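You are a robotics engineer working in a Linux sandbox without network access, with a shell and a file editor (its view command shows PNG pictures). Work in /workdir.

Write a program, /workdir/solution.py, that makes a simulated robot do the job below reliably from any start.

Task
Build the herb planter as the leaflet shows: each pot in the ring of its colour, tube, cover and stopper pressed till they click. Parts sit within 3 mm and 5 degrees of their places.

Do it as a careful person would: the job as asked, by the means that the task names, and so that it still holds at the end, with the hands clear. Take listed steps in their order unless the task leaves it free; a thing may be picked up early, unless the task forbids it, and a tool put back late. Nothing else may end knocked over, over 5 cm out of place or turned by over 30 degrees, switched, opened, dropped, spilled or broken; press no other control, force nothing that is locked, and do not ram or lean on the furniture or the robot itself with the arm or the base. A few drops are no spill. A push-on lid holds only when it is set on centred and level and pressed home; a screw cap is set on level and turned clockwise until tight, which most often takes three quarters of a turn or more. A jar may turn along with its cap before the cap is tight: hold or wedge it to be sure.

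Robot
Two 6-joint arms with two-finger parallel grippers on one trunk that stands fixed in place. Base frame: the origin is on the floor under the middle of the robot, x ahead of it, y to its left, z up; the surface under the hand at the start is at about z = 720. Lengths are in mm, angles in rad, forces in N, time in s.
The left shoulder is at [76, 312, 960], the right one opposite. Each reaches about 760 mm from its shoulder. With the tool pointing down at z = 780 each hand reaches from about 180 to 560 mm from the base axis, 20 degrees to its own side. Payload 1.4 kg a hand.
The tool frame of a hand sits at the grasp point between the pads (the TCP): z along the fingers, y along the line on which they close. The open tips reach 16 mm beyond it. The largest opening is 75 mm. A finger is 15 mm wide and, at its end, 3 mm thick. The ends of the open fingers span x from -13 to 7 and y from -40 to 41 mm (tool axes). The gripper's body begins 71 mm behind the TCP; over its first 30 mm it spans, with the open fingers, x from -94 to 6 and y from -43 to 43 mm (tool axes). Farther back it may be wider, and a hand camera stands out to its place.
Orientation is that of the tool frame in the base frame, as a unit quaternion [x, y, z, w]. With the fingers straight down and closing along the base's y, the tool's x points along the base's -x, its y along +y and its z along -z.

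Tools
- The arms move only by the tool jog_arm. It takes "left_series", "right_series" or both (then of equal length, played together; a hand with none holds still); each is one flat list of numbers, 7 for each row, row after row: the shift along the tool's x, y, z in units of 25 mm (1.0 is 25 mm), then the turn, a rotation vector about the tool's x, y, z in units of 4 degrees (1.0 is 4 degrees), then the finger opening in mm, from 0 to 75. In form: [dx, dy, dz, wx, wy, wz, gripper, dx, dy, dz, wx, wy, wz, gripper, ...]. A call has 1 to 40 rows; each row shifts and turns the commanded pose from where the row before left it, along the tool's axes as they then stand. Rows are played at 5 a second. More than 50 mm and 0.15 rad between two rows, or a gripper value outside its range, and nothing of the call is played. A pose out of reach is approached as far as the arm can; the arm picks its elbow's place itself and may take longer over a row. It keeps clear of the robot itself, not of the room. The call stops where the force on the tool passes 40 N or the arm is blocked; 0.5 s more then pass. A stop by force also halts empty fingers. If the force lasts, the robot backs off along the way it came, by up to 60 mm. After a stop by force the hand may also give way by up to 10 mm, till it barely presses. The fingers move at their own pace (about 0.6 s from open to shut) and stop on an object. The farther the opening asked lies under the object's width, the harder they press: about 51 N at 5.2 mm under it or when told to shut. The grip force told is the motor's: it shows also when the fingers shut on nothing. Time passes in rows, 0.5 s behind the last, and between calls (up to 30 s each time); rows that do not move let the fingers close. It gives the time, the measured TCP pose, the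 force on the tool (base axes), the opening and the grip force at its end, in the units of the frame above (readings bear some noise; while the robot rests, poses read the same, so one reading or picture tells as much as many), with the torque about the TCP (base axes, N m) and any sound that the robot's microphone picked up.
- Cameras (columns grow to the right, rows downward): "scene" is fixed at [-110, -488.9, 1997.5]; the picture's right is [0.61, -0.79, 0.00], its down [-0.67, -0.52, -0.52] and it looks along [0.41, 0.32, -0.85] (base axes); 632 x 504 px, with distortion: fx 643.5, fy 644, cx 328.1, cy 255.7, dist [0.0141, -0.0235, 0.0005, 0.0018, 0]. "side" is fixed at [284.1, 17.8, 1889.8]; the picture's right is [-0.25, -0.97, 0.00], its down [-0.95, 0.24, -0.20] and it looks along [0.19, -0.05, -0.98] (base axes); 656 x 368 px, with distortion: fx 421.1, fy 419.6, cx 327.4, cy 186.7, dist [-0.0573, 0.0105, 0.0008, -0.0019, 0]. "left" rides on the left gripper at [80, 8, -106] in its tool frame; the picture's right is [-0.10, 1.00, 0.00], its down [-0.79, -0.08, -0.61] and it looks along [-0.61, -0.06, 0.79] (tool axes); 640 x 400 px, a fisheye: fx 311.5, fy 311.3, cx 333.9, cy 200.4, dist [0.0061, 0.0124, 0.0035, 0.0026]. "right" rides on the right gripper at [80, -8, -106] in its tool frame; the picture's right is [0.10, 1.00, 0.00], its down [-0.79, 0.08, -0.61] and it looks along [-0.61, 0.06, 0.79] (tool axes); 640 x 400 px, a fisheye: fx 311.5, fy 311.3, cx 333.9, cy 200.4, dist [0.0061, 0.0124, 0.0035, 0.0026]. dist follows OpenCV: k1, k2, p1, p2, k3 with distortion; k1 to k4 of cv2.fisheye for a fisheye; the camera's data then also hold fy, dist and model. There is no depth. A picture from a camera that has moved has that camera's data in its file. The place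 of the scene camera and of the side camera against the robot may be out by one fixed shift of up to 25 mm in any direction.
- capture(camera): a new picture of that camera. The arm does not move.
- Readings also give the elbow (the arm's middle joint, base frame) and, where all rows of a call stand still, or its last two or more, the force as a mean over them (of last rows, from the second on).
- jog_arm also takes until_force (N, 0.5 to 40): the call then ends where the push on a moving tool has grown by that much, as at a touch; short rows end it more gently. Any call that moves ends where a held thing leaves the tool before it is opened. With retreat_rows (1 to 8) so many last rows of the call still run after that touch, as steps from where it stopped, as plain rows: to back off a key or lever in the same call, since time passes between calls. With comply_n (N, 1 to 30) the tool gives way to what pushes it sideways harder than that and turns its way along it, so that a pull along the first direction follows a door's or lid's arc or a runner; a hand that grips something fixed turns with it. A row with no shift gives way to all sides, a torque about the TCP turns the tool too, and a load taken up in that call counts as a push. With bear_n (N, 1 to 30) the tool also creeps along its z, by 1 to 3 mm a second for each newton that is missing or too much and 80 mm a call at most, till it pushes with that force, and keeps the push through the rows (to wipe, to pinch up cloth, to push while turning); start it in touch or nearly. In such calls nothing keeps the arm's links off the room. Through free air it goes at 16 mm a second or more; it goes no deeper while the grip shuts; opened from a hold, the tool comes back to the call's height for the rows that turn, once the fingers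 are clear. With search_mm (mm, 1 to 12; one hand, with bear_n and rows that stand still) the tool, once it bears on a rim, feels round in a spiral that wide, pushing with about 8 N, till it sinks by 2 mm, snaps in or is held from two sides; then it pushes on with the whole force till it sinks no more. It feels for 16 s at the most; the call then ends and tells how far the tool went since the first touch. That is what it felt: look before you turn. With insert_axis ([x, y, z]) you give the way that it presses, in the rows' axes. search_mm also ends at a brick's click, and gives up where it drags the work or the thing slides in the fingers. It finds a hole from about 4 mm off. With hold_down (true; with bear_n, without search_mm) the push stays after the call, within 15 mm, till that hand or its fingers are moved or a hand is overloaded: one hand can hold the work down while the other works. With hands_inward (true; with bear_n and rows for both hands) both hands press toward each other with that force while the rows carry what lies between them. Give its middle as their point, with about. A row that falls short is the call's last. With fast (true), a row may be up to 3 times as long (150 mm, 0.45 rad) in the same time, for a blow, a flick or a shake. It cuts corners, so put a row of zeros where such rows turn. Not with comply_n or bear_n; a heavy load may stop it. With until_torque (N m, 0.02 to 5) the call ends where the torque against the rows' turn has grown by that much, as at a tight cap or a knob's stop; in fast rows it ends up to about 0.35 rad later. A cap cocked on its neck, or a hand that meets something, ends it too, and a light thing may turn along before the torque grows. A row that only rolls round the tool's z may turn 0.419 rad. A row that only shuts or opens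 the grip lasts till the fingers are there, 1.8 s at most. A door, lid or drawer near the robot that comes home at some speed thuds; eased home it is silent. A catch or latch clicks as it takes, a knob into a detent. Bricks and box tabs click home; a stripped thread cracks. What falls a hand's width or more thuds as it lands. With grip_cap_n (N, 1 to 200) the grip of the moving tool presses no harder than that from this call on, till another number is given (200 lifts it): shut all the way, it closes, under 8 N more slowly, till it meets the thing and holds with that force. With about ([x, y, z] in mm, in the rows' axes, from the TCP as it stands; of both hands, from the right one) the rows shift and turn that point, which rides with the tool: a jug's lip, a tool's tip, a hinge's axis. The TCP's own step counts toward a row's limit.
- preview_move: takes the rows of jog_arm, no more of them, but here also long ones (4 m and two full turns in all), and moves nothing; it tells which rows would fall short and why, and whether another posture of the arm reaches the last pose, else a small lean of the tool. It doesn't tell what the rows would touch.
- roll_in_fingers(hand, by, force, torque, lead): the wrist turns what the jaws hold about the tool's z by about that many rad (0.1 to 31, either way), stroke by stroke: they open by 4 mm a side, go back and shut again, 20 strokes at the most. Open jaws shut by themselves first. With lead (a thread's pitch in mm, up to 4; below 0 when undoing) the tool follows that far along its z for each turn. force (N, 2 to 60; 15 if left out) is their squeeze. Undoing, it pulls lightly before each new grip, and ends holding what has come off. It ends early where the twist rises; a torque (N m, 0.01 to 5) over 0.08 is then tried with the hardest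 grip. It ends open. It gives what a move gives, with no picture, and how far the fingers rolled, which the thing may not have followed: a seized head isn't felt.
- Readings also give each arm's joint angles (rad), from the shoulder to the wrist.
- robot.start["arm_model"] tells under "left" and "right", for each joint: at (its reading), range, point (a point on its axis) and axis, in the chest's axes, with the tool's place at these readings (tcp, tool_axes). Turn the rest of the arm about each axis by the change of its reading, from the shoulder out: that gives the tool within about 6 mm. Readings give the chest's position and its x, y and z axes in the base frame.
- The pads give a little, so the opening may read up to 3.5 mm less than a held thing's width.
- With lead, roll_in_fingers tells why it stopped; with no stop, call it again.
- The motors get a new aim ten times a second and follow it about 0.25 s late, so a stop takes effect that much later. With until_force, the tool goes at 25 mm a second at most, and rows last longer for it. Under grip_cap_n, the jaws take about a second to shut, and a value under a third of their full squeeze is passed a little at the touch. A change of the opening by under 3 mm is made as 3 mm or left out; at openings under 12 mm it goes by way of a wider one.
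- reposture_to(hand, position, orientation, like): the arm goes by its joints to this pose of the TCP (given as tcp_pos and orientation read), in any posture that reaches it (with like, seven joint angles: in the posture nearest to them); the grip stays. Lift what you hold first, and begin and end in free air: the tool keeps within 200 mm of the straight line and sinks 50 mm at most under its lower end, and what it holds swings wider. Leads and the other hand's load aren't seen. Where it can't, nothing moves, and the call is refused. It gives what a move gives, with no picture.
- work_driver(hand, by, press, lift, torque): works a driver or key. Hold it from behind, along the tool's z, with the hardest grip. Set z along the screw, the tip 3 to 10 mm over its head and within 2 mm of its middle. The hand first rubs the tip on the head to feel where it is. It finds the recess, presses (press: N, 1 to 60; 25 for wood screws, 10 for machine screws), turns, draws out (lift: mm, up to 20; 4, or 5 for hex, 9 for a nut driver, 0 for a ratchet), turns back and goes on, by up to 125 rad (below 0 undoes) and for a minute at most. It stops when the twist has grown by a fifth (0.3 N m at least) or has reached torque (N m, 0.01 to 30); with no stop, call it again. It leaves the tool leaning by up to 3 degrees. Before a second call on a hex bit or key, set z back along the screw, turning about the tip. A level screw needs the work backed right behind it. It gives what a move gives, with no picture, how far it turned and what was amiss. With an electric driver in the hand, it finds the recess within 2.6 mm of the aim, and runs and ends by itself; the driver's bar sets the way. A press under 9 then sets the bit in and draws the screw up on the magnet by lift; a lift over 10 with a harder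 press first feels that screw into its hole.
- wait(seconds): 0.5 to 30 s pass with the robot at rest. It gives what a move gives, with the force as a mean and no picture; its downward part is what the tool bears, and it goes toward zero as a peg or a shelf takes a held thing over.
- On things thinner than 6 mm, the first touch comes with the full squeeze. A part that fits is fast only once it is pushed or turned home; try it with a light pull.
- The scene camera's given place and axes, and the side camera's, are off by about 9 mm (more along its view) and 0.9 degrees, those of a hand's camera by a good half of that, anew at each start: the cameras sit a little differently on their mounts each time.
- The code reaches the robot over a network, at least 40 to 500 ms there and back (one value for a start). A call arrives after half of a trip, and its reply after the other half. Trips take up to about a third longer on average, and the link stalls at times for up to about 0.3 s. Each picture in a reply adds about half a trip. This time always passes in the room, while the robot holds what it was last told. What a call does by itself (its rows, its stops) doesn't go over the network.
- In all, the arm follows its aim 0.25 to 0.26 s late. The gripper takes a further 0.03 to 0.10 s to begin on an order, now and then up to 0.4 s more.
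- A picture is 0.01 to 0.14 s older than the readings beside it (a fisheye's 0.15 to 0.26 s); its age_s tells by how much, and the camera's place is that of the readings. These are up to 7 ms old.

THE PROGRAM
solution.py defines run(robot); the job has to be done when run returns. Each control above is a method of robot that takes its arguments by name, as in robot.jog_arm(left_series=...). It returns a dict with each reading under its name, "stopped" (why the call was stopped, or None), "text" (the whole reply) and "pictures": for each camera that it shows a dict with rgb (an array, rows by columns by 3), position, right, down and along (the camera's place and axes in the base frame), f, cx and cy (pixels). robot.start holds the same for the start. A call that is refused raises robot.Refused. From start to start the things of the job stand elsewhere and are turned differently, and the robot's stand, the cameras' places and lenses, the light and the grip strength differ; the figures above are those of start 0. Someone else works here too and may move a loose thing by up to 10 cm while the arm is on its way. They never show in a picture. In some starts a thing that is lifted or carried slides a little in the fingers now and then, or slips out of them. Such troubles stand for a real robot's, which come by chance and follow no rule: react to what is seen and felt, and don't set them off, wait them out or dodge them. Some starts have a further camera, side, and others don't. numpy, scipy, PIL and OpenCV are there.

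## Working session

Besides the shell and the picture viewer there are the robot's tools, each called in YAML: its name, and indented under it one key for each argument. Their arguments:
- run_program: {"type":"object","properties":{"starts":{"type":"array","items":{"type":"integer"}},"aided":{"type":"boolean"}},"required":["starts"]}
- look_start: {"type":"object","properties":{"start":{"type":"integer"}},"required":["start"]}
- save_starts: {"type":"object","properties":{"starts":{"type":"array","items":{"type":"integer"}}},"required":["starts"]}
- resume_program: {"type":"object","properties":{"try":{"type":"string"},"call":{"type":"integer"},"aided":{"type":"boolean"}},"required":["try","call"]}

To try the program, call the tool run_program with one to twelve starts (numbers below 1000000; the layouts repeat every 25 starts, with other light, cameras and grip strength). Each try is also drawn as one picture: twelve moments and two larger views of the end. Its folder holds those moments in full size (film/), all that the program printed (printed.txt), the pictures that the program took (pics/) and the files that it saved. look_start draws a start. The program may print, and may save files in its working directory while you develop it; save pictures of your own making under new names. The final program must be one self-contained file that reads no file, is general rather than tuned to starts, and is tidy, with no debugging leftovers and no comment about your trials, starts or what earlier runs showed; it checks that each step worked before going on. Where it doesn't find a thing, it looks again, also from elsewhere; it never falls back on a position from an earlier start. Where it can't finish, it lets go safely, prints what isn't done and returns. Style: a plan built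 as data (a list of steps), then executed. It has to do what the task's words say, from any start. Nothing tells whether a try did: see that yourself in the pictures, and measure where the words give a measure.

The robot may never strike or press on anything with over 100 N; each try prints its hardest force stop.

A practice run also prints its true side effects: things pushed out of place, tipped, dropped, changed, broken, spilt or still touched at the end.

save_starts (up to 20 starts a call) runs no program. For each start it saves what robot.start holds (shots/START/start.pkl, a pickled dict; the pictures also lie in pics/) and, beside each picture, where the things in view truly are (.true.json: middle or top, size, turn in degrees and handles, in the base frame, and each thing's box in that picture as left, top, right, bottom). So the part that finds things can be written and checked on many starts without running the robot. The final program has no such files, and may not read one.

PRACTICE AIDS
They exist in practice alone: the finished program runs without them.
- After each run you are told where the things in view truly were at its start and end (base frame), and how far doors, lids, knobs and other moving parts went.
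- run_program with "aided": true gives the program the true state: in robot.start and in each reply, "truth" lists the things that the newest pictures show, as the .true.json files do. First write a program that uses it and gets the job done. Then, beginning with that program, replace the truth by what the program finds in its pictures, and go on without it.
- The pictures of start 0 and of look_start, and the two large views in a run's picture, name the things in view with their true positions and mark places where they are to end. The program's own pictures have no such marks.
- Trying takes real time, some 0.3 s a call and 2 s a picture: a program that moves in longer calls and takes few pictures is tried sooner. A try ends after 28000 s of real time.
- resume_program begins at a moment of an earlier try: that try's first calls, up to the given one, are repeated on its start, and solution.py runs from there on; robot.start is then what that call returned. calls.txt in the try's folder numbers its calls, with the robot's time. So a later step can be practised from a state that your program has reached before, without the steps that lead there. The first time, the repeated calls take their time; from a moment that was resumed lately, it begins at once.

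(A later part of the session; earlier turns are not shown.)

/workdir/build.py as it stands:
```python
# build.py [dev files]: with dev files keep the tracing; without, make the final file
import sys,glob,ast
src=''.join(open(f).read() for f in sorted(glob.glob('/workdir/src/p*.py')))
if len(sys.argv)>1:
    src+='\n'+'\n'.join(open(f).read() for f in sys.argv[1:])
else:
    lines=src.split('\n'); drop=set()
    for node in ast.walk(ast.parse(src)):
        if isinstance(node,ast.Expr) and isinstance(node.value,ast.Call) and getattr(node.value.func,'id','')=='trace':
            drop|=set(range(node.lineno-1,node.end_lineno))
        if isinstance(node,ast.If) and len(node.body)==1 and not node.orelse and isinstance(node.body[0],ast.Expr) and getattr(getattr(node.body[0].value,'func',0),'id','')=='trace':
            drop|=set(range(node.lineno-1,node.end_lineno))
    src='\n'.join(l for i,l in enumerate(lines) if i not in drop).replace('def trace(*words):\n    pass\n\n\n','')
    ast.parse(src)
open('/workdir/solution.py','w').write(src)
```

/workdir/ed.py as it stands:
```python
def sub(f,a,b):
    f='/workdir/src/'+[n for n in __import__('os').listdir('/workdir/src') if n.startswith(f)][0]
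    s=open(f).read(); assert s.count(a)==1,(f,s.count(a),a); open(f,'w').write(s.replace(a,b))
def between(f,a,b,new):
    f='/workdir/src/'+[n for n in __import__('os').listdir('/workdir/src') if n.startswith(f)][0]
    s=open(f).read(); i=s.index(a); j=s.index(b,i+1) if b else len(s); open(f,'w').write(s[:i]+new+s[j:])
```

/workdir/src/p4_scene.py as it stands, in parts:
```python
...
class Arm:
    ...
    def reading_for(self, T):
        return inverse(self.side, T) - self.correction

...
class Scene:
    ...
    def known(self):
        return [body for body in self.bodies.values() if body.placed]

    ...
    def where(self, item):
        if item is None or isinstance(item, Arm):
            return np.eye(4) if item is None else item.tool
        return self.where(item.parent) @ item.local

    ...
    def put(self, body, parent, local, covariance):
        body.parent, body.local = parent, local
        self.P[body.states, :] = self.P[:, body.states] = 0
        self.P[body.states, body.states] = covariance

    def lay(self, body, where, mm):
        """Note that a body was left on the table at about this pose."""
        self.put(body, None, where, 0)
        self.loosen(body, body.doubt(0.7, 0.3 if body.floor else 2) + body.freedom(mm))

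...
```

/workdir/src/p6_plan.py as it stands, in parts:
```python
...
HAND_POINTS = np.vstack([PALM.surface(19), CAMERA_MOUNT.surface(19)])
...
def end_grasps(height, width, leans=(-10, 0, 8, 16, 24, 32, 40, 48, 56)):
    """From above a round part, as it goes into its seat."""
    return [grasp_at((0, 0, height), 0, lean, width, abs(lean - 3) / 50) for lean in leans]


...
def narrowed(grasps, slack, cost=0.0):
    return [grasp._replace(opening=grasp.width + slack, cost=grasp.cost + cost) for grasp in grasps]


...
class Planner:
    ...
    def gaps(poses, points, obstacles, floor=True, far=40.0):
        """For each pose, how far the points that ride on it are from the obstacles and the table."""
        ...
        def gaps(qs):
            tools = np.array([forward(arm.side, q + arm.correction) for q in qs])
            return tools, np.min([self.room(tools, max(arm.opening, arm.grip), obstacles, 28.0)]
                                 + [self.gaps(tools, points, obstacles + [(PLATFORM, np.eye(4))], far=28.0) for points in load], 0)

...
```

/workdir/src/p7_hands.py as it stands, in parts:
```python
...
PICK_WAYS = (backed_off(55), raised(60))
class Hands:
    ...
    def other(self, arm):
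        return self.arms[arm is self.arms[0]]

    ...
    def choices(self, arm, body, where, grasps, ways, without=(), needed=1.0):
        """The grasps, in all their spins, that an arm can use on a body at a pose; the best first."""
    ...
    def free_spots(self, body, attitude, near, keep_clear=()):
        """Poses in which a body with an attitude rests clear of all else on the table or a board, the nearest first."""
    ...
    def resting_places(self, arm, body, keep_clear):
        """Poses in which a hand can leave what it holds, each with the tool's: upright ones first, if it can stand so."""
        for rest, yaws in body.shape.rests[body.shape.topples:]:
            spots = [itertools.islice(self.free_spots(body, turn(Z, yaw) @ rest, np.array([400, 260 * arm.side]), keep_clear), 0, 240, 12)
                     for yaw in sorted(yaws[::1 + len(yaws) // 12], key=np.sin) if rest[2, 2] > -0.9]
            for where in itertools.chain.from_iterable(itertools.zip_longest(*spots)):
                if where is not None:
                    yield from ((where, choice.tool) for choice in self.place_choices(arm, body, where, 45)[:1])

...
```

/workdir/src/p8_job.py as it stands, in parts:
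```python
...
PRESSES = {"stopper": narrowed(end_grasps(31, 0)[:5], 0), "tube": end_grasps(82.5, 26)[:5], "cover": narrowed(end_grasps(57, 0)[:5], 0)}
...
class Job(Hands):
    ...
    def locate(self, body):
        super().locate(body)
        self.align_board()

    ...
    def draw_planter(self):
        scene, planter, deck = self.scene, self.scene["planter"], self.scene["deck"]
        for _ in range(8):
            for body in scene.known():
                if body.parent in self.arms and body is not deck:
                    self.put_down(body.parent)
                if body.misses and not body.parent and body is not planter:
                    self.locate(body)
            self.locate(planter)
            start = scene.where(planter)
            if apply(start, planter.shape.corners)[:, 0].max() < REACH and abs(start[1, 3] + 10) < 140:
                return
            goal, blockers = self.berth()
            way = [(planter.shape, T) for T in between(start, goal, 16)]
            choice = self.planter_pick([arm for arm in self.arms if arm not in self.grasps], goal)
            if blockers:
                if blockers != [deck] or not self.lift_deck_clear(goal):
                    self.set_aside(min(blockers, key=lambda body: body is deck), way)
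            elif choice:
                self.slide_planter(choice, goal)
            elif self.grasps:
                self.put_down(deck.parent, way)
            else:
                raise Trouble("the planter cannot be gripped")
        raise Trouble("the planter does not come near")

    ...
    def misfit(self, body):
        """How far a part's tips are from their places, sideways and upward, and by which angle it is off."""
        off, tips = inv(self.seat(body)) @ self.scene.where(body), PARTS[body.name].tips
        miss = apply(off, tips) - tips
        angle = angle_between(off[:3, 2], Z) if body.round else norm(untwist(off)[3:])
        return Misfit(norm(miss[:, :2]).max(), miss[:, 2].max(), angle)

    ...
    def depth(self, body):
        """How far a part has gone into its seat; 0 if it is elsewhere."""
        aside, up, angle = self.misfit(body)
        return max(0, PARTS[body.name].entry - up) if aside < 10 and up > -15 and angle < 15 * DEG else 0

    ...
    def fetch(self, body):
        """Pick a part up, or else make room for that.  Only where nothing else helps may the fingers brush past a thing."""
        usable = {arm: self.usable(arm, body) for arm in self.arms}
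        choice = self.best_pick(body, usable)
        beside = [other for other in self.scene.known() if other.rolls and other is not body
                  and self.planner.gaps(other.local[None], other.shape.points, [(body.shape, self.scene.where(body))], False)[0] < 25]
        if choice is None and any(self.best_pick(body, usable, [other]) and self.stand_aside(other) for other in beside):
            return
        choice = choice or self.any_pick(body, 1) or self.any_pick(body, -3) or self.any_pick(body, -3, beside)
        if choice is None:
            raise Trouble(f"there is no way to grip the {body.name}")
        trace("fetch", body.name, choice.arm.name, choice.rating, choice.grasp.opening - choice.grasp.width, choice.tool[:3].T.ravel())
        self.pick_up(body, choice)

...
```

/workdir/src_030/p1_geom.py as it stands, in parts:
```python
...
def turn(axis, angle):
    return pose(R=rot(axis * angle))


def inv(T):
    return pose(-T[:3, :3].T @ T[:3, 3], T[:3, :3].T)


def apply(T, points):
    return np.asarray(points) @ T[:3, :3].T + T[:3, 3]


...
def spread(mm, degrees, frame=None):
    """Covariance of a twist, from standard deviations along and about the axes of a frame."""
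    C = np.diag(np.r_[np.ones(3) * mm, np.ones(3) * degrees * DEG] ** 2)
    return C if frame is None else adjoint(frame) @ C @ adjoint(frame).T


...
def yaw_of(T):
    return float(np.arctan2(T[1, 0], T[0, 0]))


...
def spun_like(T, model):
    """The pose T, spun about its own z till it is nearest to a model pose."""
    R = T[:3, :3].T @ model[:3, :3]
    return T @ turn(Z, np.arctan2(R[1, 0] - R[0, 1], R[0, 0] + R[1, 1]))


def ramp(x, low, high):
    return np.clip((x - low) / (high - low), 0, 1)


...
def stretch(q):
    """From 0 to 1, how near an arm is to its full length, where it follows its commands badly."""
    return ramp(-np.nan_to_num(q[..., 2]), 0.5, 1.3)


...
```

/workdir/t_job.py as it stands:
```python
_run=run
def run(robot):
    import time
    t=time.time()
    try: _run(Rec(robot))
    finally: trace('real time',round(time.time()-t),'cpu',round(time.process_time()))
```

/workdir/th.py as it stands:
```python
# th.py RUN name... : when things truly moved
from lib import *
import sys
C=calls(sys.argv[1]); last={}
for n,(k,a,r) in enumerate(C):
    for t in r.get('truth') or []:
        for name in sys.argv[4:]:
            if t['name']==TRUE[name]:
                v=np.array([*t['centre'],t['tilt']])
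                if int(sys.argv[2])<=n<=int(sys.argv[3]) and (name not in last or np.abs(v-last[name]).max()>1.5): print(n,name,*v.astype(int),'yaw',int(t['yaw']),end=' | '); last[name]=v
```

View /workdir/start0/pics/000_side.png

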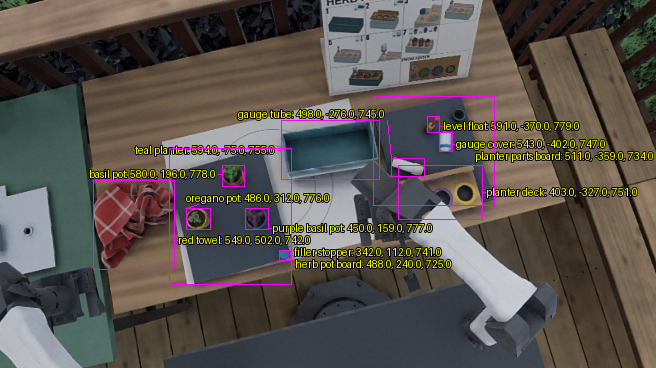

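```bash
cd /workdir && bash rg.sh 037_start46 40 240 | cut -c1-220 | head -70; python th.py 037_start46 0 240 planter; echo;  grep -n "def planter_shape" -A22 src/p2_shapes.py; cat shots/*/pics/000_scene.true.json | grep -o '"teal planter"[^}]*"yaw": [-0-9.]*' | sed 's/.*yaw": //' | tr '\n' ' '
```

```text
[42] search planter 2.55 [ 0. -0. 1. 597.94 30.65 720.02]
[42] search deck 1.53 [ 0.01 0. 1. 474.54 -381.28 747.02]
[42] search orange pot 1.39 [ 0.01 0.01 1. 502.27 265.24 730.62]
[42] search purple pot 1.11 [ 0.03 0. 1. 543.29 179.64 730.41]
[42] search yellow pot 1.38 [ 0.01 0. 1. 388.74 153.28 731.44]
[42] search float 0.35 [ -0.01 0.02 1. 642.8 -404.68 729.87]
[42] search cover 0.74 [ -0.75 -0.66 -0. 589.29 -328.49 747.76]
[42] search tube 0.84 [ -0.26 -0.96 0.11 684.97 -332. 742.86]
[42] search stopper 0.78 [ 0.01 -0.01 1. 411.72 349.97 729.81]
[42] DONE find the things
[54] search planter 0.35 [ 0. 0. 1. 623.78 -15.78 719.7 ]
[54] berth 1.54 [623.78 -15.78 719.7 ] 171.90 [415. -46. 720.] -90.0 []
[72] take miss planter [-6.49 2.16 -3.01] 0 room 20.0
[79] take miss planter [-2.92 1. -2.55] 0 room 20.0
[89] take miss planter [ 9.78 -3.98 2.57] 0 room 20.0
[90] gripped 4.8 60.7
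[104] DONE draw the planter near
[112] fetch deck right 1.48 18 [ -0.05 -0.98 -0.2 -1. 0.05 0.01 -0. 0.2 -0.98 522.07 -386.81 767.64]
[130] take miss deck [-0.46 -1.2 -1.23] 0 room 14.3
[131] gripped 12.4 60.0
[134] in hand deck 0.93 [-0.07 0.38 -3.01 0.01 -0. -0. ]
[138] in hand deck 0.93 [-0.04 0.45 -3.07 0.01 -0. -0. ]
[139] lookers 2
[142] in hand deck 0.92 [-0.11 0.44 -3.17 0.01 -0. -0. ]
[153] dipped [-8.34 -5.8 16.85 -8.92 -6.1 9.11 -8.53 -5.18 7.46 -9.1 -5.48 -0.29]
[160] in hand deck 0.95 [ 0.19 -0.61 -0.58 -0.04 -0.03 -0. ]
[161] level [-0.1 0.41 4.96 2.53 0.11 -2.34 -0.18 -5.52 7.26 2.45 -5.82 -0.05] [3.2, 1.4, 11.9]
[165] in hand deck 0.95 [ 0.11 -0.1 -2.75 -0.01 -0.03 -0. ]
[177] dipped [ 4.67 -7.25 10.46 4.04 -7.53 2.96 4.57 -5.3 17.06 3.94 -5.58 9.55]
[183] in hand deck 0.94 [ 0.23 -0.04 -2.16 -0.01 -0.02 -0. ]
[184] level [ 4.21 -5.05 5.62 4.48 -5.05 5.6 4.21 -5.68 7.22 4.48 -5.68 7.21] [3.5, 2.0, 9.4]
[187] in hand deck 0.92 [ 0.19 0.01 -2.56 -0.01 -0.02 -0. ]
[198] dipped [-6.52 -7.57 19.35 -7.1 -7.9 11.16 -6.67 -6.92 10.76 -7.25 -7.25 2.57]
[205] in hand deck 0.95 [ 1.17 -0.81 0.52 -0.05 -0.05 0. ]
[206] level [-2.03 -2.67 5.44 -1.61 -2.89 -1.3 -2.03 -3.54 6.93 -1.61 -3.77 0.19] [4.8, -0.2, 11.7]
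[210] in hand deck 0.97 [ 0.78 -0. -2.38 -0.01 -0.05 0. ]
[219] dipped [-8.26 5.65 9.73 -8.47 5.36 17.42 -8.42 6.76 1.29 -8.62 6.47 8.98]
[225] in hand deck 0.95 [ 1.25 -0.08 -2.01 -0.01 -0.06 0. ]
[226] level [-1.06 -0.47 -1.3 -2.68 -0.48 -0.76 -1.09 3.29 -0.64 -2.71 3.27 -0.1 ] [-3.6, -1.6, 7.1]
[229] in hand deck 0.95 [ 1.29 -0.09 -2.06 -0.01 -0.07 0. ]
[230] before release deck [ 4.42 -0.04 0.93]
[238] released deck [ 4.75 -1.87 0.97] T:deck [416.0, -53.0, 803.0] y-92 t0 T:planter [417.0, -52.0, 755.0] y88 t0
[238] DONE lay the deck into the planter
0 planter 591 34 755 0 yaw -8 | 47 planter 622 -16 755 0 yaw -9 | 91 planter 417 -52 755 0 yaw 87 | 
203:def planter_shape():
204-    xs, ys, zs = (-125, 125), (-58, 58), (0, PLANTER_HEIGHT)
205-    walls = [box(xs, (s * 52, s * 58), zs) for s in (1, -1)] + [box((s * 119, s * 125), ys, zs) for s in (1, -1)]
206-    return Shape(walls + [box(xs, ys, (0, 3))], box_edges(xs, ys, zs, "teal", 6), ("teal", (0, 0, 50), 50),
207-                 [(np.eye(4), np.arange(-178, 2, 4) * DEG)])
208-
209-
210-def board_shape():
211-    size = (-135, 135), (-160, 160), (0, 10)
212-    return Shape([box(*size)], box_edges(*size, "slate", 10), ("slate", (0, 0, 10), 130),
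213-                 [(np.eye(4), np.arange(-132, -45, 3) * DEG)])
214-
215-
216-def pot_shape(colour):
217-    profile = [(0, 19, colour), (42, 23, colour), (42, 27, colour), (60.3, 27, colour)]
218-    plant = [frustum(60, 12, 76, 22, 8), frustum(76, 22, 94, 16, 8)]
219-    soil = round_edge(Z * 60.3, 23.9, (-1, 0), (0, 1), (0, 1), colour, 4)
220-    return Lathe(profile, (colour, (0, 0, 30), 22), plant, [soil], step=3)
221-
222-
223-def tube_shape():
224-    profile = [(0, 11), (2.2, 13), (60, 13), (60, 16), (75, 16), (75, 13), (85, 13), (86, 12)]
225-    return Lathe([(z, r, "white") for z, r in profile], ("white", (0, 0, 43), 13))
-95.0 -90.0 -83.0 -89.0 -93.0 -90.0 -90.0 -95.0 -89.0 -88.0 -90.0 -92.0 -90.0 -89.0 -8.0 -89.0 -97.0 -84.0 -90.0 -99.0 -84.0 -92.0 -90.0 -90.0 -96.0 
```

```bash
cd /workdir && cat src/p4_scene.py
```

```text
# ---------------------------------------------------------------------------------- what is known of the scene

OFFSET_SD, PLAY_SD = 1.4 * DEG, 0.2 * DEG
TRACKED, FOUND, SURE = 0.55, 0.65, 0.8  # qualities of a fit
CONVINCING = 0.62  # score of a search
AREA = (190, 705), (-720, 620)


class Body:
    """A thing whose pose is estimated in its parent's frame (no parent: the base frame; no pose: not found yet).

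    It is first looked for in its area.  The slack (mm) is how far its shape may differ from the model.  The floor is
    the height that it stands on, if that is known; the top is the height at which it bears other things, if it does.
    """

    def __init__(self, name, shape, area=AREA, slack=0.2, fixed=False, floor=None, top=None):
        self.name, self.shape, self.area, self.slack = name, shape, area, slack
        self.fixed, self.floor, self.top = fixed, floor, top
        self.parent = self.local = self.states = None
        self.round, self.misses, self.locked = isinstance(shape, Lathe), 0, False

    @property
    def placed(self):
        return self.local is not None and (not isinstance(self.parent, Body) or self.parent.placed)

    @property
    def holder(self):
        """The arm that carries it, if any, even by way of another body."""
        return self.parent.holder if isinstance(self.parent, Body) else self.parent

    @property
    def rolls(self):
        return self.round and self.placed and self.parent is None and abs(self.local[2, 2]) < 0.5

    def doubt(self, mm, degrees):
        """Covariance of its pose from standard deviations along and about its parent's axes."""
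        return spread(mm, degrees, pose(self.shape.centre, self.local[:3, :3].T))

    def freedom(self, mm):
        """Covariance of a shift that it can have made: on the table it stays level, in a hand it may swivel."""
        if self.parent is None:
            return self.doubt((mm, mm, 0.05 * mm), (0.03 * mm, 0.03 * mm, min(1.2, 80 / self.shape.radius) * mm))
        if isinstance(self.parent, Arm):
            return self.doubt((0.6 * mm, 0.1 * mm, 0.6 * mm), (0.3 * mm, 1.2 * mm, 0.3 * mm))
        return self.doubt(0.3 * mm, 0.4 * mm)


class Arm:
    """An arm whose true joint angles are the readings plus a fixed offset plus a play that varies as it moves."""

    def __init__(self, name):
        self.name, self.side = name, SIDE[name]
        self.camera = Body(name + " camera", None)
        self.error = np.zeros(12)
        self.states = self.joints = self.command = self.opening = self.grip = None

    @property
    def correction(self):
        return self.error[:6] + self.error[6:]

    @property
    def tool(self):
        return forward(self.side, self.joints + self.correction)

    def reading_for(self, T):
        return inverse(self.side, T) - self.correction

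    def nominal_mount(self):
        s = self.side
        U, _, V = np.linalg.svd([[-0.098 * s, -0.7866, -0.610], [0.9951, -0.0785 * s, -0.059 * s], [0, -0.613, 0.790]])
        return pose((79.5, 7.65 * s, -106.3), U @ V)


class Scene:
    """One Kalman filter for the arms' errors, the cameras' mounts and the poses of all things."""

    def __init__(self, arms, bodies):
        self.arms, self.bodies = arms, {body.name: body for body in bodies}
        self.posed = bodies + [arm.camera for arm in arms]
        size = 0
        for item in arms + self.posed:
            item.states = slice(size, size + (12 if item in arms else 6))
            size = item.states.stop
        self.P = np.zeros((size, size))
        for arm in arms:
            self.P[arm.states, arm.states] = np.diag(np.repeat([OFFSET_SD, PLAY_SD], 6) ** 2)
            self.put(arm.camera, arm, arm.nominal_mount(), spread(5, 0.35))

    def __getitem__(self, name):
        return self.bodies[name]

    def known(self):
        return [body for body in self.bodies.values() if body.placed]

    def frame(self, item):
        """Pose of an arm's tool or of a body, and the base-frame twist that each state's error gives it."""
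        if item is None or isinstance(item, Arm):
            J = np.zeros((6, len(self.P)))
            if item is not None:
                J[:, item.states] = np.tile(joint_twists(item.side, item.joints + item.correction), 2)
            return (np.eye(4) if item is None else item.tool), J
        T, J = self.frame(item.parent)
        T = T @ item.local
        J[:, item.states] = adjoint(T)
        return T, J

    def where(self, item):
        if item is None or isinstance(item, Arm):
            return np.eye(4) if item is None else item.tool
        return self.where(item.parent) @ item.local

    def relative(self, viewer, item):
        (A, JA), (B, JB) = self.frame(viewer), self.frame(item)
        return inv(A) @ B, adjoint(inv(B)) @ (JB - JA)

    def put(self, body, parent, local, covariance):
        body.parent, body.local = parent, local
        self.P[body.states, :] = self.P[:, body.states] = 0
        self.P[body.states, body.states] = covariance

    def lay(self, body, where, mm):
        """Note that a body was left on the table at about this pose."""
        self.put(body, None, where, 0)
        self.loosen(body, body.doubt(0.7, 0.3 if body.floor else 2) + body.freedom(mm))

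    def attach(self, body, parent, mm, degrees):
        """Keep a body where it is but let it ride on another parent, with some fresh doubt about its pose."""
        body.local, H = self.relative(parent, body)
        body.parent, rows = parent, H @ self.P
        self.P[body.states, :], self.P[:, body.states] = rows, rows.T
        self.P[body.states, body.states] = rows @ H.T
        self.loosen(body, body.doubt(mm, degrees))

    def loosen(self, body, covariance):
        self.P[body.states, body.states] += covariance

    def save(self):
        return self.P.copy(), [(arm.error.copy(), arm.joints) for arm in self.arms], [(b.parent, b.local) for b in self.posed]

    def recall(self, saved):
        self.P = saved[0].copy()
        for arm, (error, joints) in zip(self.arms, saved[1]):
            arm.error, arm.joints = error.copy(), joints
        for body, (parent, local) in zip(self.posed, saved[2]):
            body.parent, body.local = parent, local

    def follow(self, arm, joints):
        """Take a new joint reading; what was learnt of the play fades as the arm moves."""
        keep = 1.0 if arm.joints is None else np.exp(-np.abs(joints - arm.joints).max() / 0.15)
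        play = slice(arm.states.start + 6, arm.states.stop)
        arm.joints = joints
        arm.error[6:] *= keep
        self.P[play, :] *= keep
        self.P[:, play] *= keep
        self.P[play, play] += np.eye(6) * (1 - keep**2) * PLAY_SD**2

    def strain(self, arm):
        """Note that an arm has met or left a load, which changes its play."""
        play = slice(arm.states.start + 6, arm.states.stop)
        self.P[play, play] += np.eye(6) * (0.6 * PLAY_SD) ** 2

    def update(self, H, information, gradient):
        gain = self.P @ H.T @ np.linalg.inv(np.eye(6) + information @ H @ self.P @ H.T)
        change = gain @ gradient
        self.P -= gain @ information @ H @ self.P
        self.P = (self.P + self.P.T) / 2
        for arm in self.arms:
            arm.error += change[arm.states]
        for body in self.posed:
            if body.local is not None:
                body.local = body.local @ twist(change[body.states])

    def expect(self, body, local, point, mm, degrees):
        """Tell the filter a body's pose in its parent's frame, give or take so much along and about the parent's axes."""
        local = spun_like(local, body.local) if body.round else local
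        information = np.linalg.inv(spread(mm, degrees, inv(body.local) @ pose(point)))
        H = np.zeros((6, len(self.P)))
        H[:, body.states] = np.eye(6)
        self.update(H, information, information @ untwist(inv(body.local) @ local))

    def gripper_screens(self, arm, opening, back):
        T = back @ arm.tool
        return [(PALM, T, 2.0)] + [(shape, T @ shift(y=side * opening / 2), 1.2) for side, shape in FINGERS.items()]

    def screens(self, picture, body):
        """All that may hide a body in a picture."""
        back = inv(self.where(picture.arm.camera))
        screens = self.gripper_screens(picture.arm, picture.opening, back)
        for arm in self.arms:
            if arm is not picture.arm:
                screens += self.gripper_screens(arm, arm.opening, back) + [(CAMERA_MOUNT, back @ arm.tool, 0.0)]
        return screens + [(other.shape, back @ self.where(other), 1.0) for other in self.known()
                          if other is not body and "board" not in other.name]

    def absorb(self, picture, item, shape, fit):
        """Let a fit correct the estimate.  A good fit that is far off means that the thing has shifted."""
        expected, H = self.relative(picture.arm.camera, item)
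        gradient = fit.information @ untwist(inv(expected) @ fit.pose) + fit.gradient
        slack = getattr(item, "slack", 0.15) * (1 + 6 * max(0, 0.9 - fit.quality))
        sight = np.r_[shape.centre - inv(fit.pose)[:3, 3], 0, 0, 0] * 0.5 * slack / shape.radius
        misfit = spread(slack, slack / shape.radius / DEG, pose(shape.centre)) + np.outer(sight, sight)
        soften = np.linalg.inv(np.eye(6) + fit.information @ misfit)
        information, gradient = soften @ fit.information, soften @ gradient
        movable = isinstance(item, Body) and not item.fixed and not item.locked and fit.quality > FOUND
        for mm in (0, 2, 5, 12) if movable else (0,):
            extra = item.freedom(mm) if mm else np.zeros((6, 6))
            S = H @ self.P @ H.T + extra
            pull = np.linalg.solve(np.eye(6) + information @ S, gradient)
            trace("chi", item.name, mm, round(pull @ S @ pull), round(fit.quality, 2))
            if pull @ S @ pull < (14 if movable and mm < 12 else 30):
                if mm:
                    self.loosen(item, extra)
                self.update(H, information, gradient)
                return True
        return False

    def calibrate(self, picture):
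        """Find the camera's mount from the open fingers."""
        shape = open_fingers_shape(picture.opening)
        expected, H = self.relative(picture.arm.camera, picture.arm)
        fits = []
        for depth in (0.93, 1.0, 1.07):
            start = picture.slide(shape, pose(expected[:3, 3] * depth, expected[:3, :3]), [], 36)
            fits.append(picture.fit(shape, expected, H @ self.P @ H.T + spread(3, 0.1), [], start))
        best = max(fits, key=lambda fit: fit.quality if fit else 0)
        return best is not None and best.quality > FOUND and self.absorb(picture, picture.arm, shape, best)

    def track(self, picture, body):
        """Refine a body's pose where it is expected.  Gives the fit's quality: 0 if it isn't there, None if unseen."""
        self.follow(picture.arm, picture.joints)
        shape, screens = body.shape, self.screens(picture, body)
        expected, H = self.relative(picture.arm.camera, body)
        distance = norm(apply(expected, shape.centre))
        edges, seen = picture.visible_edges(shape, expected, screens)
        if len(edges) < 14 or seen < (0.12 if body.parent else 0.25) or distance > 330 + 2 * shape.radius:
            return None
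        centred = adjoint(pose(-shape.centre))
        fits = []
        for mm in (1,) if body.fixed or body.locked else (1, 5):
            S = H @ self.P @ H.T + spread(0.5, 0.3, pose(shape.centre)) + body.freedom(mm)
            window = np.sqrt(np.linalg.eigvalsh((centred @ S @ centred.T)[:3, :3])[-1]) * 2.5 * picture.focal[0] / distance
            fit = picture.fit(shape, expected, S, screens, picture.slide(shape, expected, screens, min(45, window + 3)))
            fits += [fit] if fit else []
            if fit and fit.quality > SURE:
                break
        best = max(fits, key=lambda fit: fit.quality - 0.03 * (fit is not fits[0]), default=None)
        if best and best.quality > TRACKED - 0.1 * shape.stubby and self.absorb(picture, body, shape, best):
            return best.quality
        return 0 if seen > 0.45 else None

    def ground(self, points):
        """Height of what is under each point, and how sure that is."""
        height, doubt = np.full(len(points), TABLE), np.full(len(points), 0.7)
        for body in self.known():
            if body.top:
                local = apply(inv(self.where(body)), points)
                outside = (np.abs(local[:, :2]) - body.shape.corners[:, :2].max(0)).max(1)
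                height[outside < 0] = body.top
                doubt[np.abs(outside) < 35] = 4.0
        return height, doubt

    def guesses(self, picture, body, area):
        """Resting poses of a body that suit a picture, as (score, pose), the best first."""
        shape, (colour, key, radius) = body.shape, body.shape.key
        camera = self.where(picture.arm.camera)
        back = inv(camera)
        hidden = picture.hidden_map(self.gripper_screens(picture.arm, picture.opening, back))
        total = cv2.integral(picture.colour_map(COLOUR_INDEX[colour]) * ~hidden)
        step = float(np.clip(shape.radius / 15, 2.5, 8))
        grid = box(np.arange(*area[0], step), np.arange(*area[1], step), (TABLE,))
        grid = grid[norm(grid - camera[:3, 3]) < 480 + shape.radius]
        grid[:, 2] = body.floor or self.ground(grid)[0]
        found = []
        for rest, yaws in shape.rests:
            rest = pose(-apply(rest, key) * [1, 1, 0]) @ rest
            spots = apply(back, grid + apply(rest, key))
            pixels, half = picture.project(spots), np.maximum(2, radius * picture.focal[0] / norm(spots))
            (u0, v0), (u1, v1) = (np.clip(pixels + s * half[:, None], 0, [picture.width, picture.height]).astype(int).T
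                                  for s in (-1, 1))
            share = (total[v1, u1] - total[v0, u1] - total[v1, u0] + total[v0, u0]) / (2 * half) ** 2
            likely = picture.inside(pixels) & (share > 0.08)
            tiles = np.floor(grid[:, :2] / (16 * step)) @ [1, 1000]
            for tile in np.unique(tiles[likely]):
                chosen = np.flatnonzero(likely & (tiles == tile))
                places = grid[chosen[share[chosen] > 0.6 * share[chosen].max()]]
                middle = places.mean(0)
                for yaw in yaws:
                    placed = turn(Z, yaw) @ rest
                    T = back @ pose(middle) @ placed
                    edges = shape.outline(inv(T)[:3, 3])
                    edges = edges[::1 + len(edges) // 56]
                    points = apply(T, edges[:, POINT]) + ((places - middle) @ camera[:3, :3])[:, None]
                    gap = 1.5 + 0.6 * step * picture.focal[0] / norm(apply(T, shape.centre))
                    score = picture.match(picture.project(points), picture.trace(T, edges)[1], edges[:, COLOUR], gap, hidden)
                    found.append((score.max(), pose(places[score.argmax()]) @ placed))
        distinct = []
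        for score, T in sorted(found, key=lambda guess: -guess[0])[:80]:
            probe = apply(T, shape.corners[[0, -1]])
            if score > 0.3 and all(norm(probe - apply(U, shape.corners[[0, -1]])).max() > 5 * step for _, U in distinct):
                distinct.append((score, T))
        return distinct[:5]

    def resting_doubt(self, body, T):
        """Covariance of the pose of a body that was guessed to rest at T."""
        centre = apply(T, body.shape.centre)
        height, tilt = self.ground(centre[None])[1][0], 1.0 if T[2, 2] > 0.99 else 4.0
        if body.floor:
            height, tilt = 0.7, 0.3
        elif body.name == "deck":
            height, tilt = 3.0, 3.0
        return spread((25, 25, max(height, 0.5 * tilt)), (tilt, tilt, 15), inv(T) @ pose(centre))

    def sightings(self, picture, body, area):
        """Fits of a resting body anywhere in a picture, as (merit, guessed pose, picture, fit)."""
        self.follow(picture.arm, picture.joints)
        camera, J = self.frame(picture.arm.camera)
        screens = self.screens(picture, body)
        for _, T in self.guesses(picture, body, area):
            H = adjoint(inv(T)) @ J
            fit = picture.fit(body.shape, inv(camera) @ T, H @ self.P @ H.T + self.resting_doubt(body, T), screens,
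                              reaches=(8, 7, 6, 5, 4, 3, 2, 2))
            if fit and fit.quality > FOUND and fit.seen > 0.3 and self.has_room(body, camera @ fit.pose):
                yield fit.quality * min(1, 0.6 + 0.5 * fit.seen) - norm(fit.pose[:3, 3]) / 4000, T, picture, fit

    def search(self, pictures, body, area=AREA):
        """Look for a body in some pictures and put it where they agree best; tells how well they do, 0 if it is not found."""
        before = self.save()
        body.parent = body.local = None
        found = sorted((s for picture in pictures for s in self.sightings(picture, body, area)), key=lambda s: -s[0])
        best, tried = (0, before), []
        for _, T, picture, fit in found:
            probe = apply(T, [body.shape.centre, body.shape.centre + 40 * Z, body.shape.corners[0]])[:2 + (body.name == "deck")]
            if len(tried) == 5 or any(norm(probe - other).max() < 16 for other in tried):
                continue
            tried.append(probe)
            self.recall(before)
            self.follow(picture.arm, picture.joints)
            self.put(body, None, T, self.resting_doubt(body, T))
            if self.absorb(picture, body, body.shape, fit):
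                marks = [fit.quality] + [self.track(other, body) for other in pictures if other is not picture]
                score = sum(max(mark, 0.35) - TRACKED for mark in marks if mark is not None)
                trace("candidate", body.name, probe[0].round(), T[:3, 2].round(1), round(float(score), 2), [m and round(float(m), 2) for m in marks])
                best = max(best, (score, self.save()), key=lambda option: option[0])
        self.recall(best[1])
        return best[0]

    def sketch(self, pictures, body):
        """Find a big, coarsely known thing without letting it change any other estimate."""
        before = self.save()
        if self.search(pictures, body, body.area):
            where = body.local
            self.recall(before)
            self.put(body, None, where, 0)

    def has_room(self, body, T):
        """False for a sighting that runs into another thing, which would be that thing or its rim mistaken for this one."""
        centre = apply(T, body.shape.centre)
        return all(other.shape.distance(apply(inv(self.where(other)), centre)) > (0 if other.round else 6) for other in self.known()
                   if other is not body and (other.round or other.name == "planter" and body.round))
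```

```bash
cd /workdir && export OMP_NUM_THREADS=1 && python th.py 037_start43 380 780 float tube; echo; cp -r src src_037; python - <<'E'
from ed import *
sub('p8','''            self.locate(planter)
            start = scene.where(planter)
            if apply''','''            self.locate(planter)
            if yaw_of(planter.local) > 0:  # its ends are alike; this way round it has the shorter turn to make
                scene.lay(planter, planter.local @ turn(Z, np.pi), 2)
            start = scene.where(planter)
            if apply''')
E
python build.py && python lint.py; awk 'length>133{print FILENAME":"FNR": "$0}' src/p*.py | grep -v "trace("; grep -n "def yaw_of" -A3 src/p1_geom.py
```

```text
380 float 395 90 870 0 yaw -73 | 380 tube 393 90 780 0 yaw 29 | 384 float 394 91 867 0 yaw -73 | 389 float 393 91 849 1 yaw -73 | 391 float 393 91 840 1 yaw -73 | 395 float 393 90 790 0 yaw -67 | 
long 1284 137
long 1309 134
long 1324 138
long 1330 141
long 1367 135
long 1696 138
long 1707 141
long 1753 136
long 2022 134
long 2069 134
long 2121 142
long 2186 134
src/p6_plan.py:121:         room = np.minimum(self.gaps(tools, fingers, obstacles, floor, far), self.gaps(tools, HAND_POINTS, obstacles, floor, far + 6) - 6)
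src/p6_plan.py:146:         load = [apply(inv(arm.tool) @ self.scene.where(body), body.shape.points) for body in self.scene.known() if body.holder is arm]
src/p6_plan.py:161:             tools, gap = gaps(np.vstack([np.linspace(a, b, int(np.abs(b - a).max() / 0.05) + 2) for a, b in zip(stations, stations[1:])]))
src/p6_plan.py:167:             ways += [[arm.reading_for(away(mm)(tool)) for mm in steps] for away in (backed_off, raised) for steps in ((70,), (50, 100, 150))]
src/p6_plan.py:204:         cost = (d - distance) / 90 + np.abs(lean - slant) / 40 + 1.5 * np.abs(aside) + 0.3 * np.abs(readings[good] - arm.joints).max(1)
src/p7_hands.py:282:             spots = [itertools.islice(self.free_spots(body, turn(Z, yaw) @ rest, np.array([400, 260 * arm.side]), keep_clear), 0, 240, 12)
src/p7_hands.py:293:             picks = [choice for taker, grasps in (wanted or {}).items() for choice in self.choices(taker, body, place[0], grasps, PICK_WAYS)]
src/p8_job.py:26: PRESSES = {"stopper": narrowed(end_grasps(31, 0)[:5], 0), "tube": end_grasps(82.5, 26)[:5], "cover": narrowed(end_grasps(57, 0)[:5], 0)}
src/p8_job.py:297:                   and self.planner.gaps(other.local[None], other.shape.points, [(body.shape, self.scene.where(body))], False)[0] < 25]
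src/p8_job.py:347:             if body.locked or self.misfit(body).aside < 2.3 + 0.6 * attempt * (not part.tight) + 2.5 * ramp(self.depth(body), 1, 2.5):
src/p8_job.py:403:         choices = [choice for arm in self.arms for choice in self.choices(arm, body, scene.where(body), PRESSES[body.name], [backed_off(55)])]
src/p8_job.py:472:             scene.put(body, scene[part.host], spun_like(part.seat, body.local), spread(0.3, 0.3) if body.locked else spread(1.2, 1.5))
100:def yaw_of(T):
101-    return float(np.arctan2(T[1, 0], T[0, 0]))
102-
103-
```

```bash
cd /workdir && export OMP_NUM_THREADS=1 && python - <<'E'
from ed import *
sub('p6','''        room = np.minimum(self.gaps(tools, fingers, obstacles, floor, far), self.gaps(tools, HAND_POINTS, obstacles, floor, far + 6) - 6)
''','''        room = np.minimum(self.gaps(tools, fingers, obstacles, floor, far),
                          self.gaps(tools, HAND_POINTS, obstacles, floor, far + 6) - 6)
''')
sub('p6','''        load = [apply(inv(arm.tool) @ self.scene.where(body), body.shape.points) for body in self.scene.known() if body.holder is arm]
''','''        load = [apply(inv(arm.tool) @ self.scene.where(body), body.shape.points)
                for body in self.scene.known() if body.holder is arm]
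''')
sub('p6','''            tools, gap = gaps(np.vstack([np.linspace(a, b, int(np.abs(b - a).max() / 0.05) + 2) for a, b in zip(stations, stations[1:])]))
''','''            legs = [np.linspace(a, b, int(np.abs(b - a).max() / 0.05) + 2) for a, b in zip(stations, stations[1:])]
            tools, gap = gaps(np.vstack(legs))
''')
sub('p6','''            ways += [[arm.reading_for(away(mm)(tool)) for mm in steps] for away in (backed_off, raised) for steps in ((70,), (50, 100, 150))]
''','''            ways += [[arm.reading_for(away(mm)(tool)) for mm in steps]
                     for away in (backed_off, raised) for steps in ((70,), (50, 100, 150))]
''')
sub('p6','''        cost = (d - distance) / 90 + np.abs(lean - slant) / 40 + 1.5 * np.abs(aside) + 0.3 * np.abs(readings[good] - arm.joints).max(1)
        cost += stretch(readings[good])
''','''        cost = (d - distance) / 90 + np.abs(lean - slant) / 40 + 1.5 * np.abs(aside)
        cost += 0.3 * np.abs(readings[good] - arm.joints).max(1) + stretch(readings[good])
''')
sub('p7','''        for rest, yaws in body.shape.rests[body.shape.topples:]:
            spots = [itertools.islice(self.free_spots(body, turn(Z, yaw) @ rest, np.array([400, 260 * arm.side]), keep_clear), 0, 240, 12)
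''','''        near = np.array([400, 260 * arm.side])
        for rest, yaws in body.shape.rests[body.shape.topples:]:
            spots = [itertools.islice(self.free_spots(body, turn(Z, yaw) @ rest, near, keep_clear), 0, 240, 12)
''')
sub('p7','''            picks = [choice for taker, grasps in (wanted or {}).items() for choice in self.choices(taker, body, place[0], grasps, PICK_WAYS)]
''','''            picks = [choice for taker, grasps in (wanted or {}).items()
                     for choice in self.choices(taker, body, place[0], grasps, PICK_WAYS)]
''')
sub('p8','''PRESSES = {"stopper": narrowed(end_grasps(31, 0)[:5], 0), "tube": end_grasps(82.5, 26)[:5], "cover": narrowed(end_grasps(57, 0)[:5], 0)}
''','''PRESSES = {"stopper": narrowed(end_grasps(31, 0)[:5], 0), "tube": end_grasps(82.5, 26)[:5],
           "cover": narrowed(end_grasps(57, 0)[:5], 0)}
''')
sub('p8','''        beside = [other for other in self.scene.known() if other.rolls and other is not body
                  and self.planner.gaps(other.local[None], other.shape.points, [(body.shape, self.scene.where(body))], False)[0] < 25]
''','''        part = [(body.shape, self.scene.where(body))]
        beside = [other for other in self.scene.known() if other.rolls and other is not body
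                  and self.planner.gaps(other.local[None], other.shape.points, part, False)[0] < 25]
''')
sub('p8','''            if body.locked or self.misfit(body).aside < 2.3 + 0.6 * attempt * (not part.tight) + 2.5 * ramp(self.depth(body), 1, 2.5):
''','''            near_enough = 2.3 + 0.6 * attempt * (not part.tight) + 2.5 * ramp(self.depth(body), 1, 2.5)
            if body.locked or self.misfit(body).aside < near_enough:
''')
sub('p8','''        choices = [choice for arm in self.arms for choice in self.choices(arm, body, scene.where(body), PRESSES[body.name], [backed_off(55)])]
''','''        choices = [choice for arm in self.arms
                   for choice in self.choices(arm, body, scene.where(body), PRESSES[body.name], [backed_off(55)])]
''')
sub('p8','''            scene.put(body, scene[part.host], spun_like(part.seat, body.local), spread(0.3, 0.3) if body.locked else spread(1.2, 1.5))
''','''            play = spread(0.3, 0.3) if body.locked else spread(1.2, 1.5)
            scene.put(body, scene[part.host], spun_like(part.seat, body.local), play)
''')
E
python build.py && python lint.py; python build.py rec.py t_job.py
```

```text
(no output)
```

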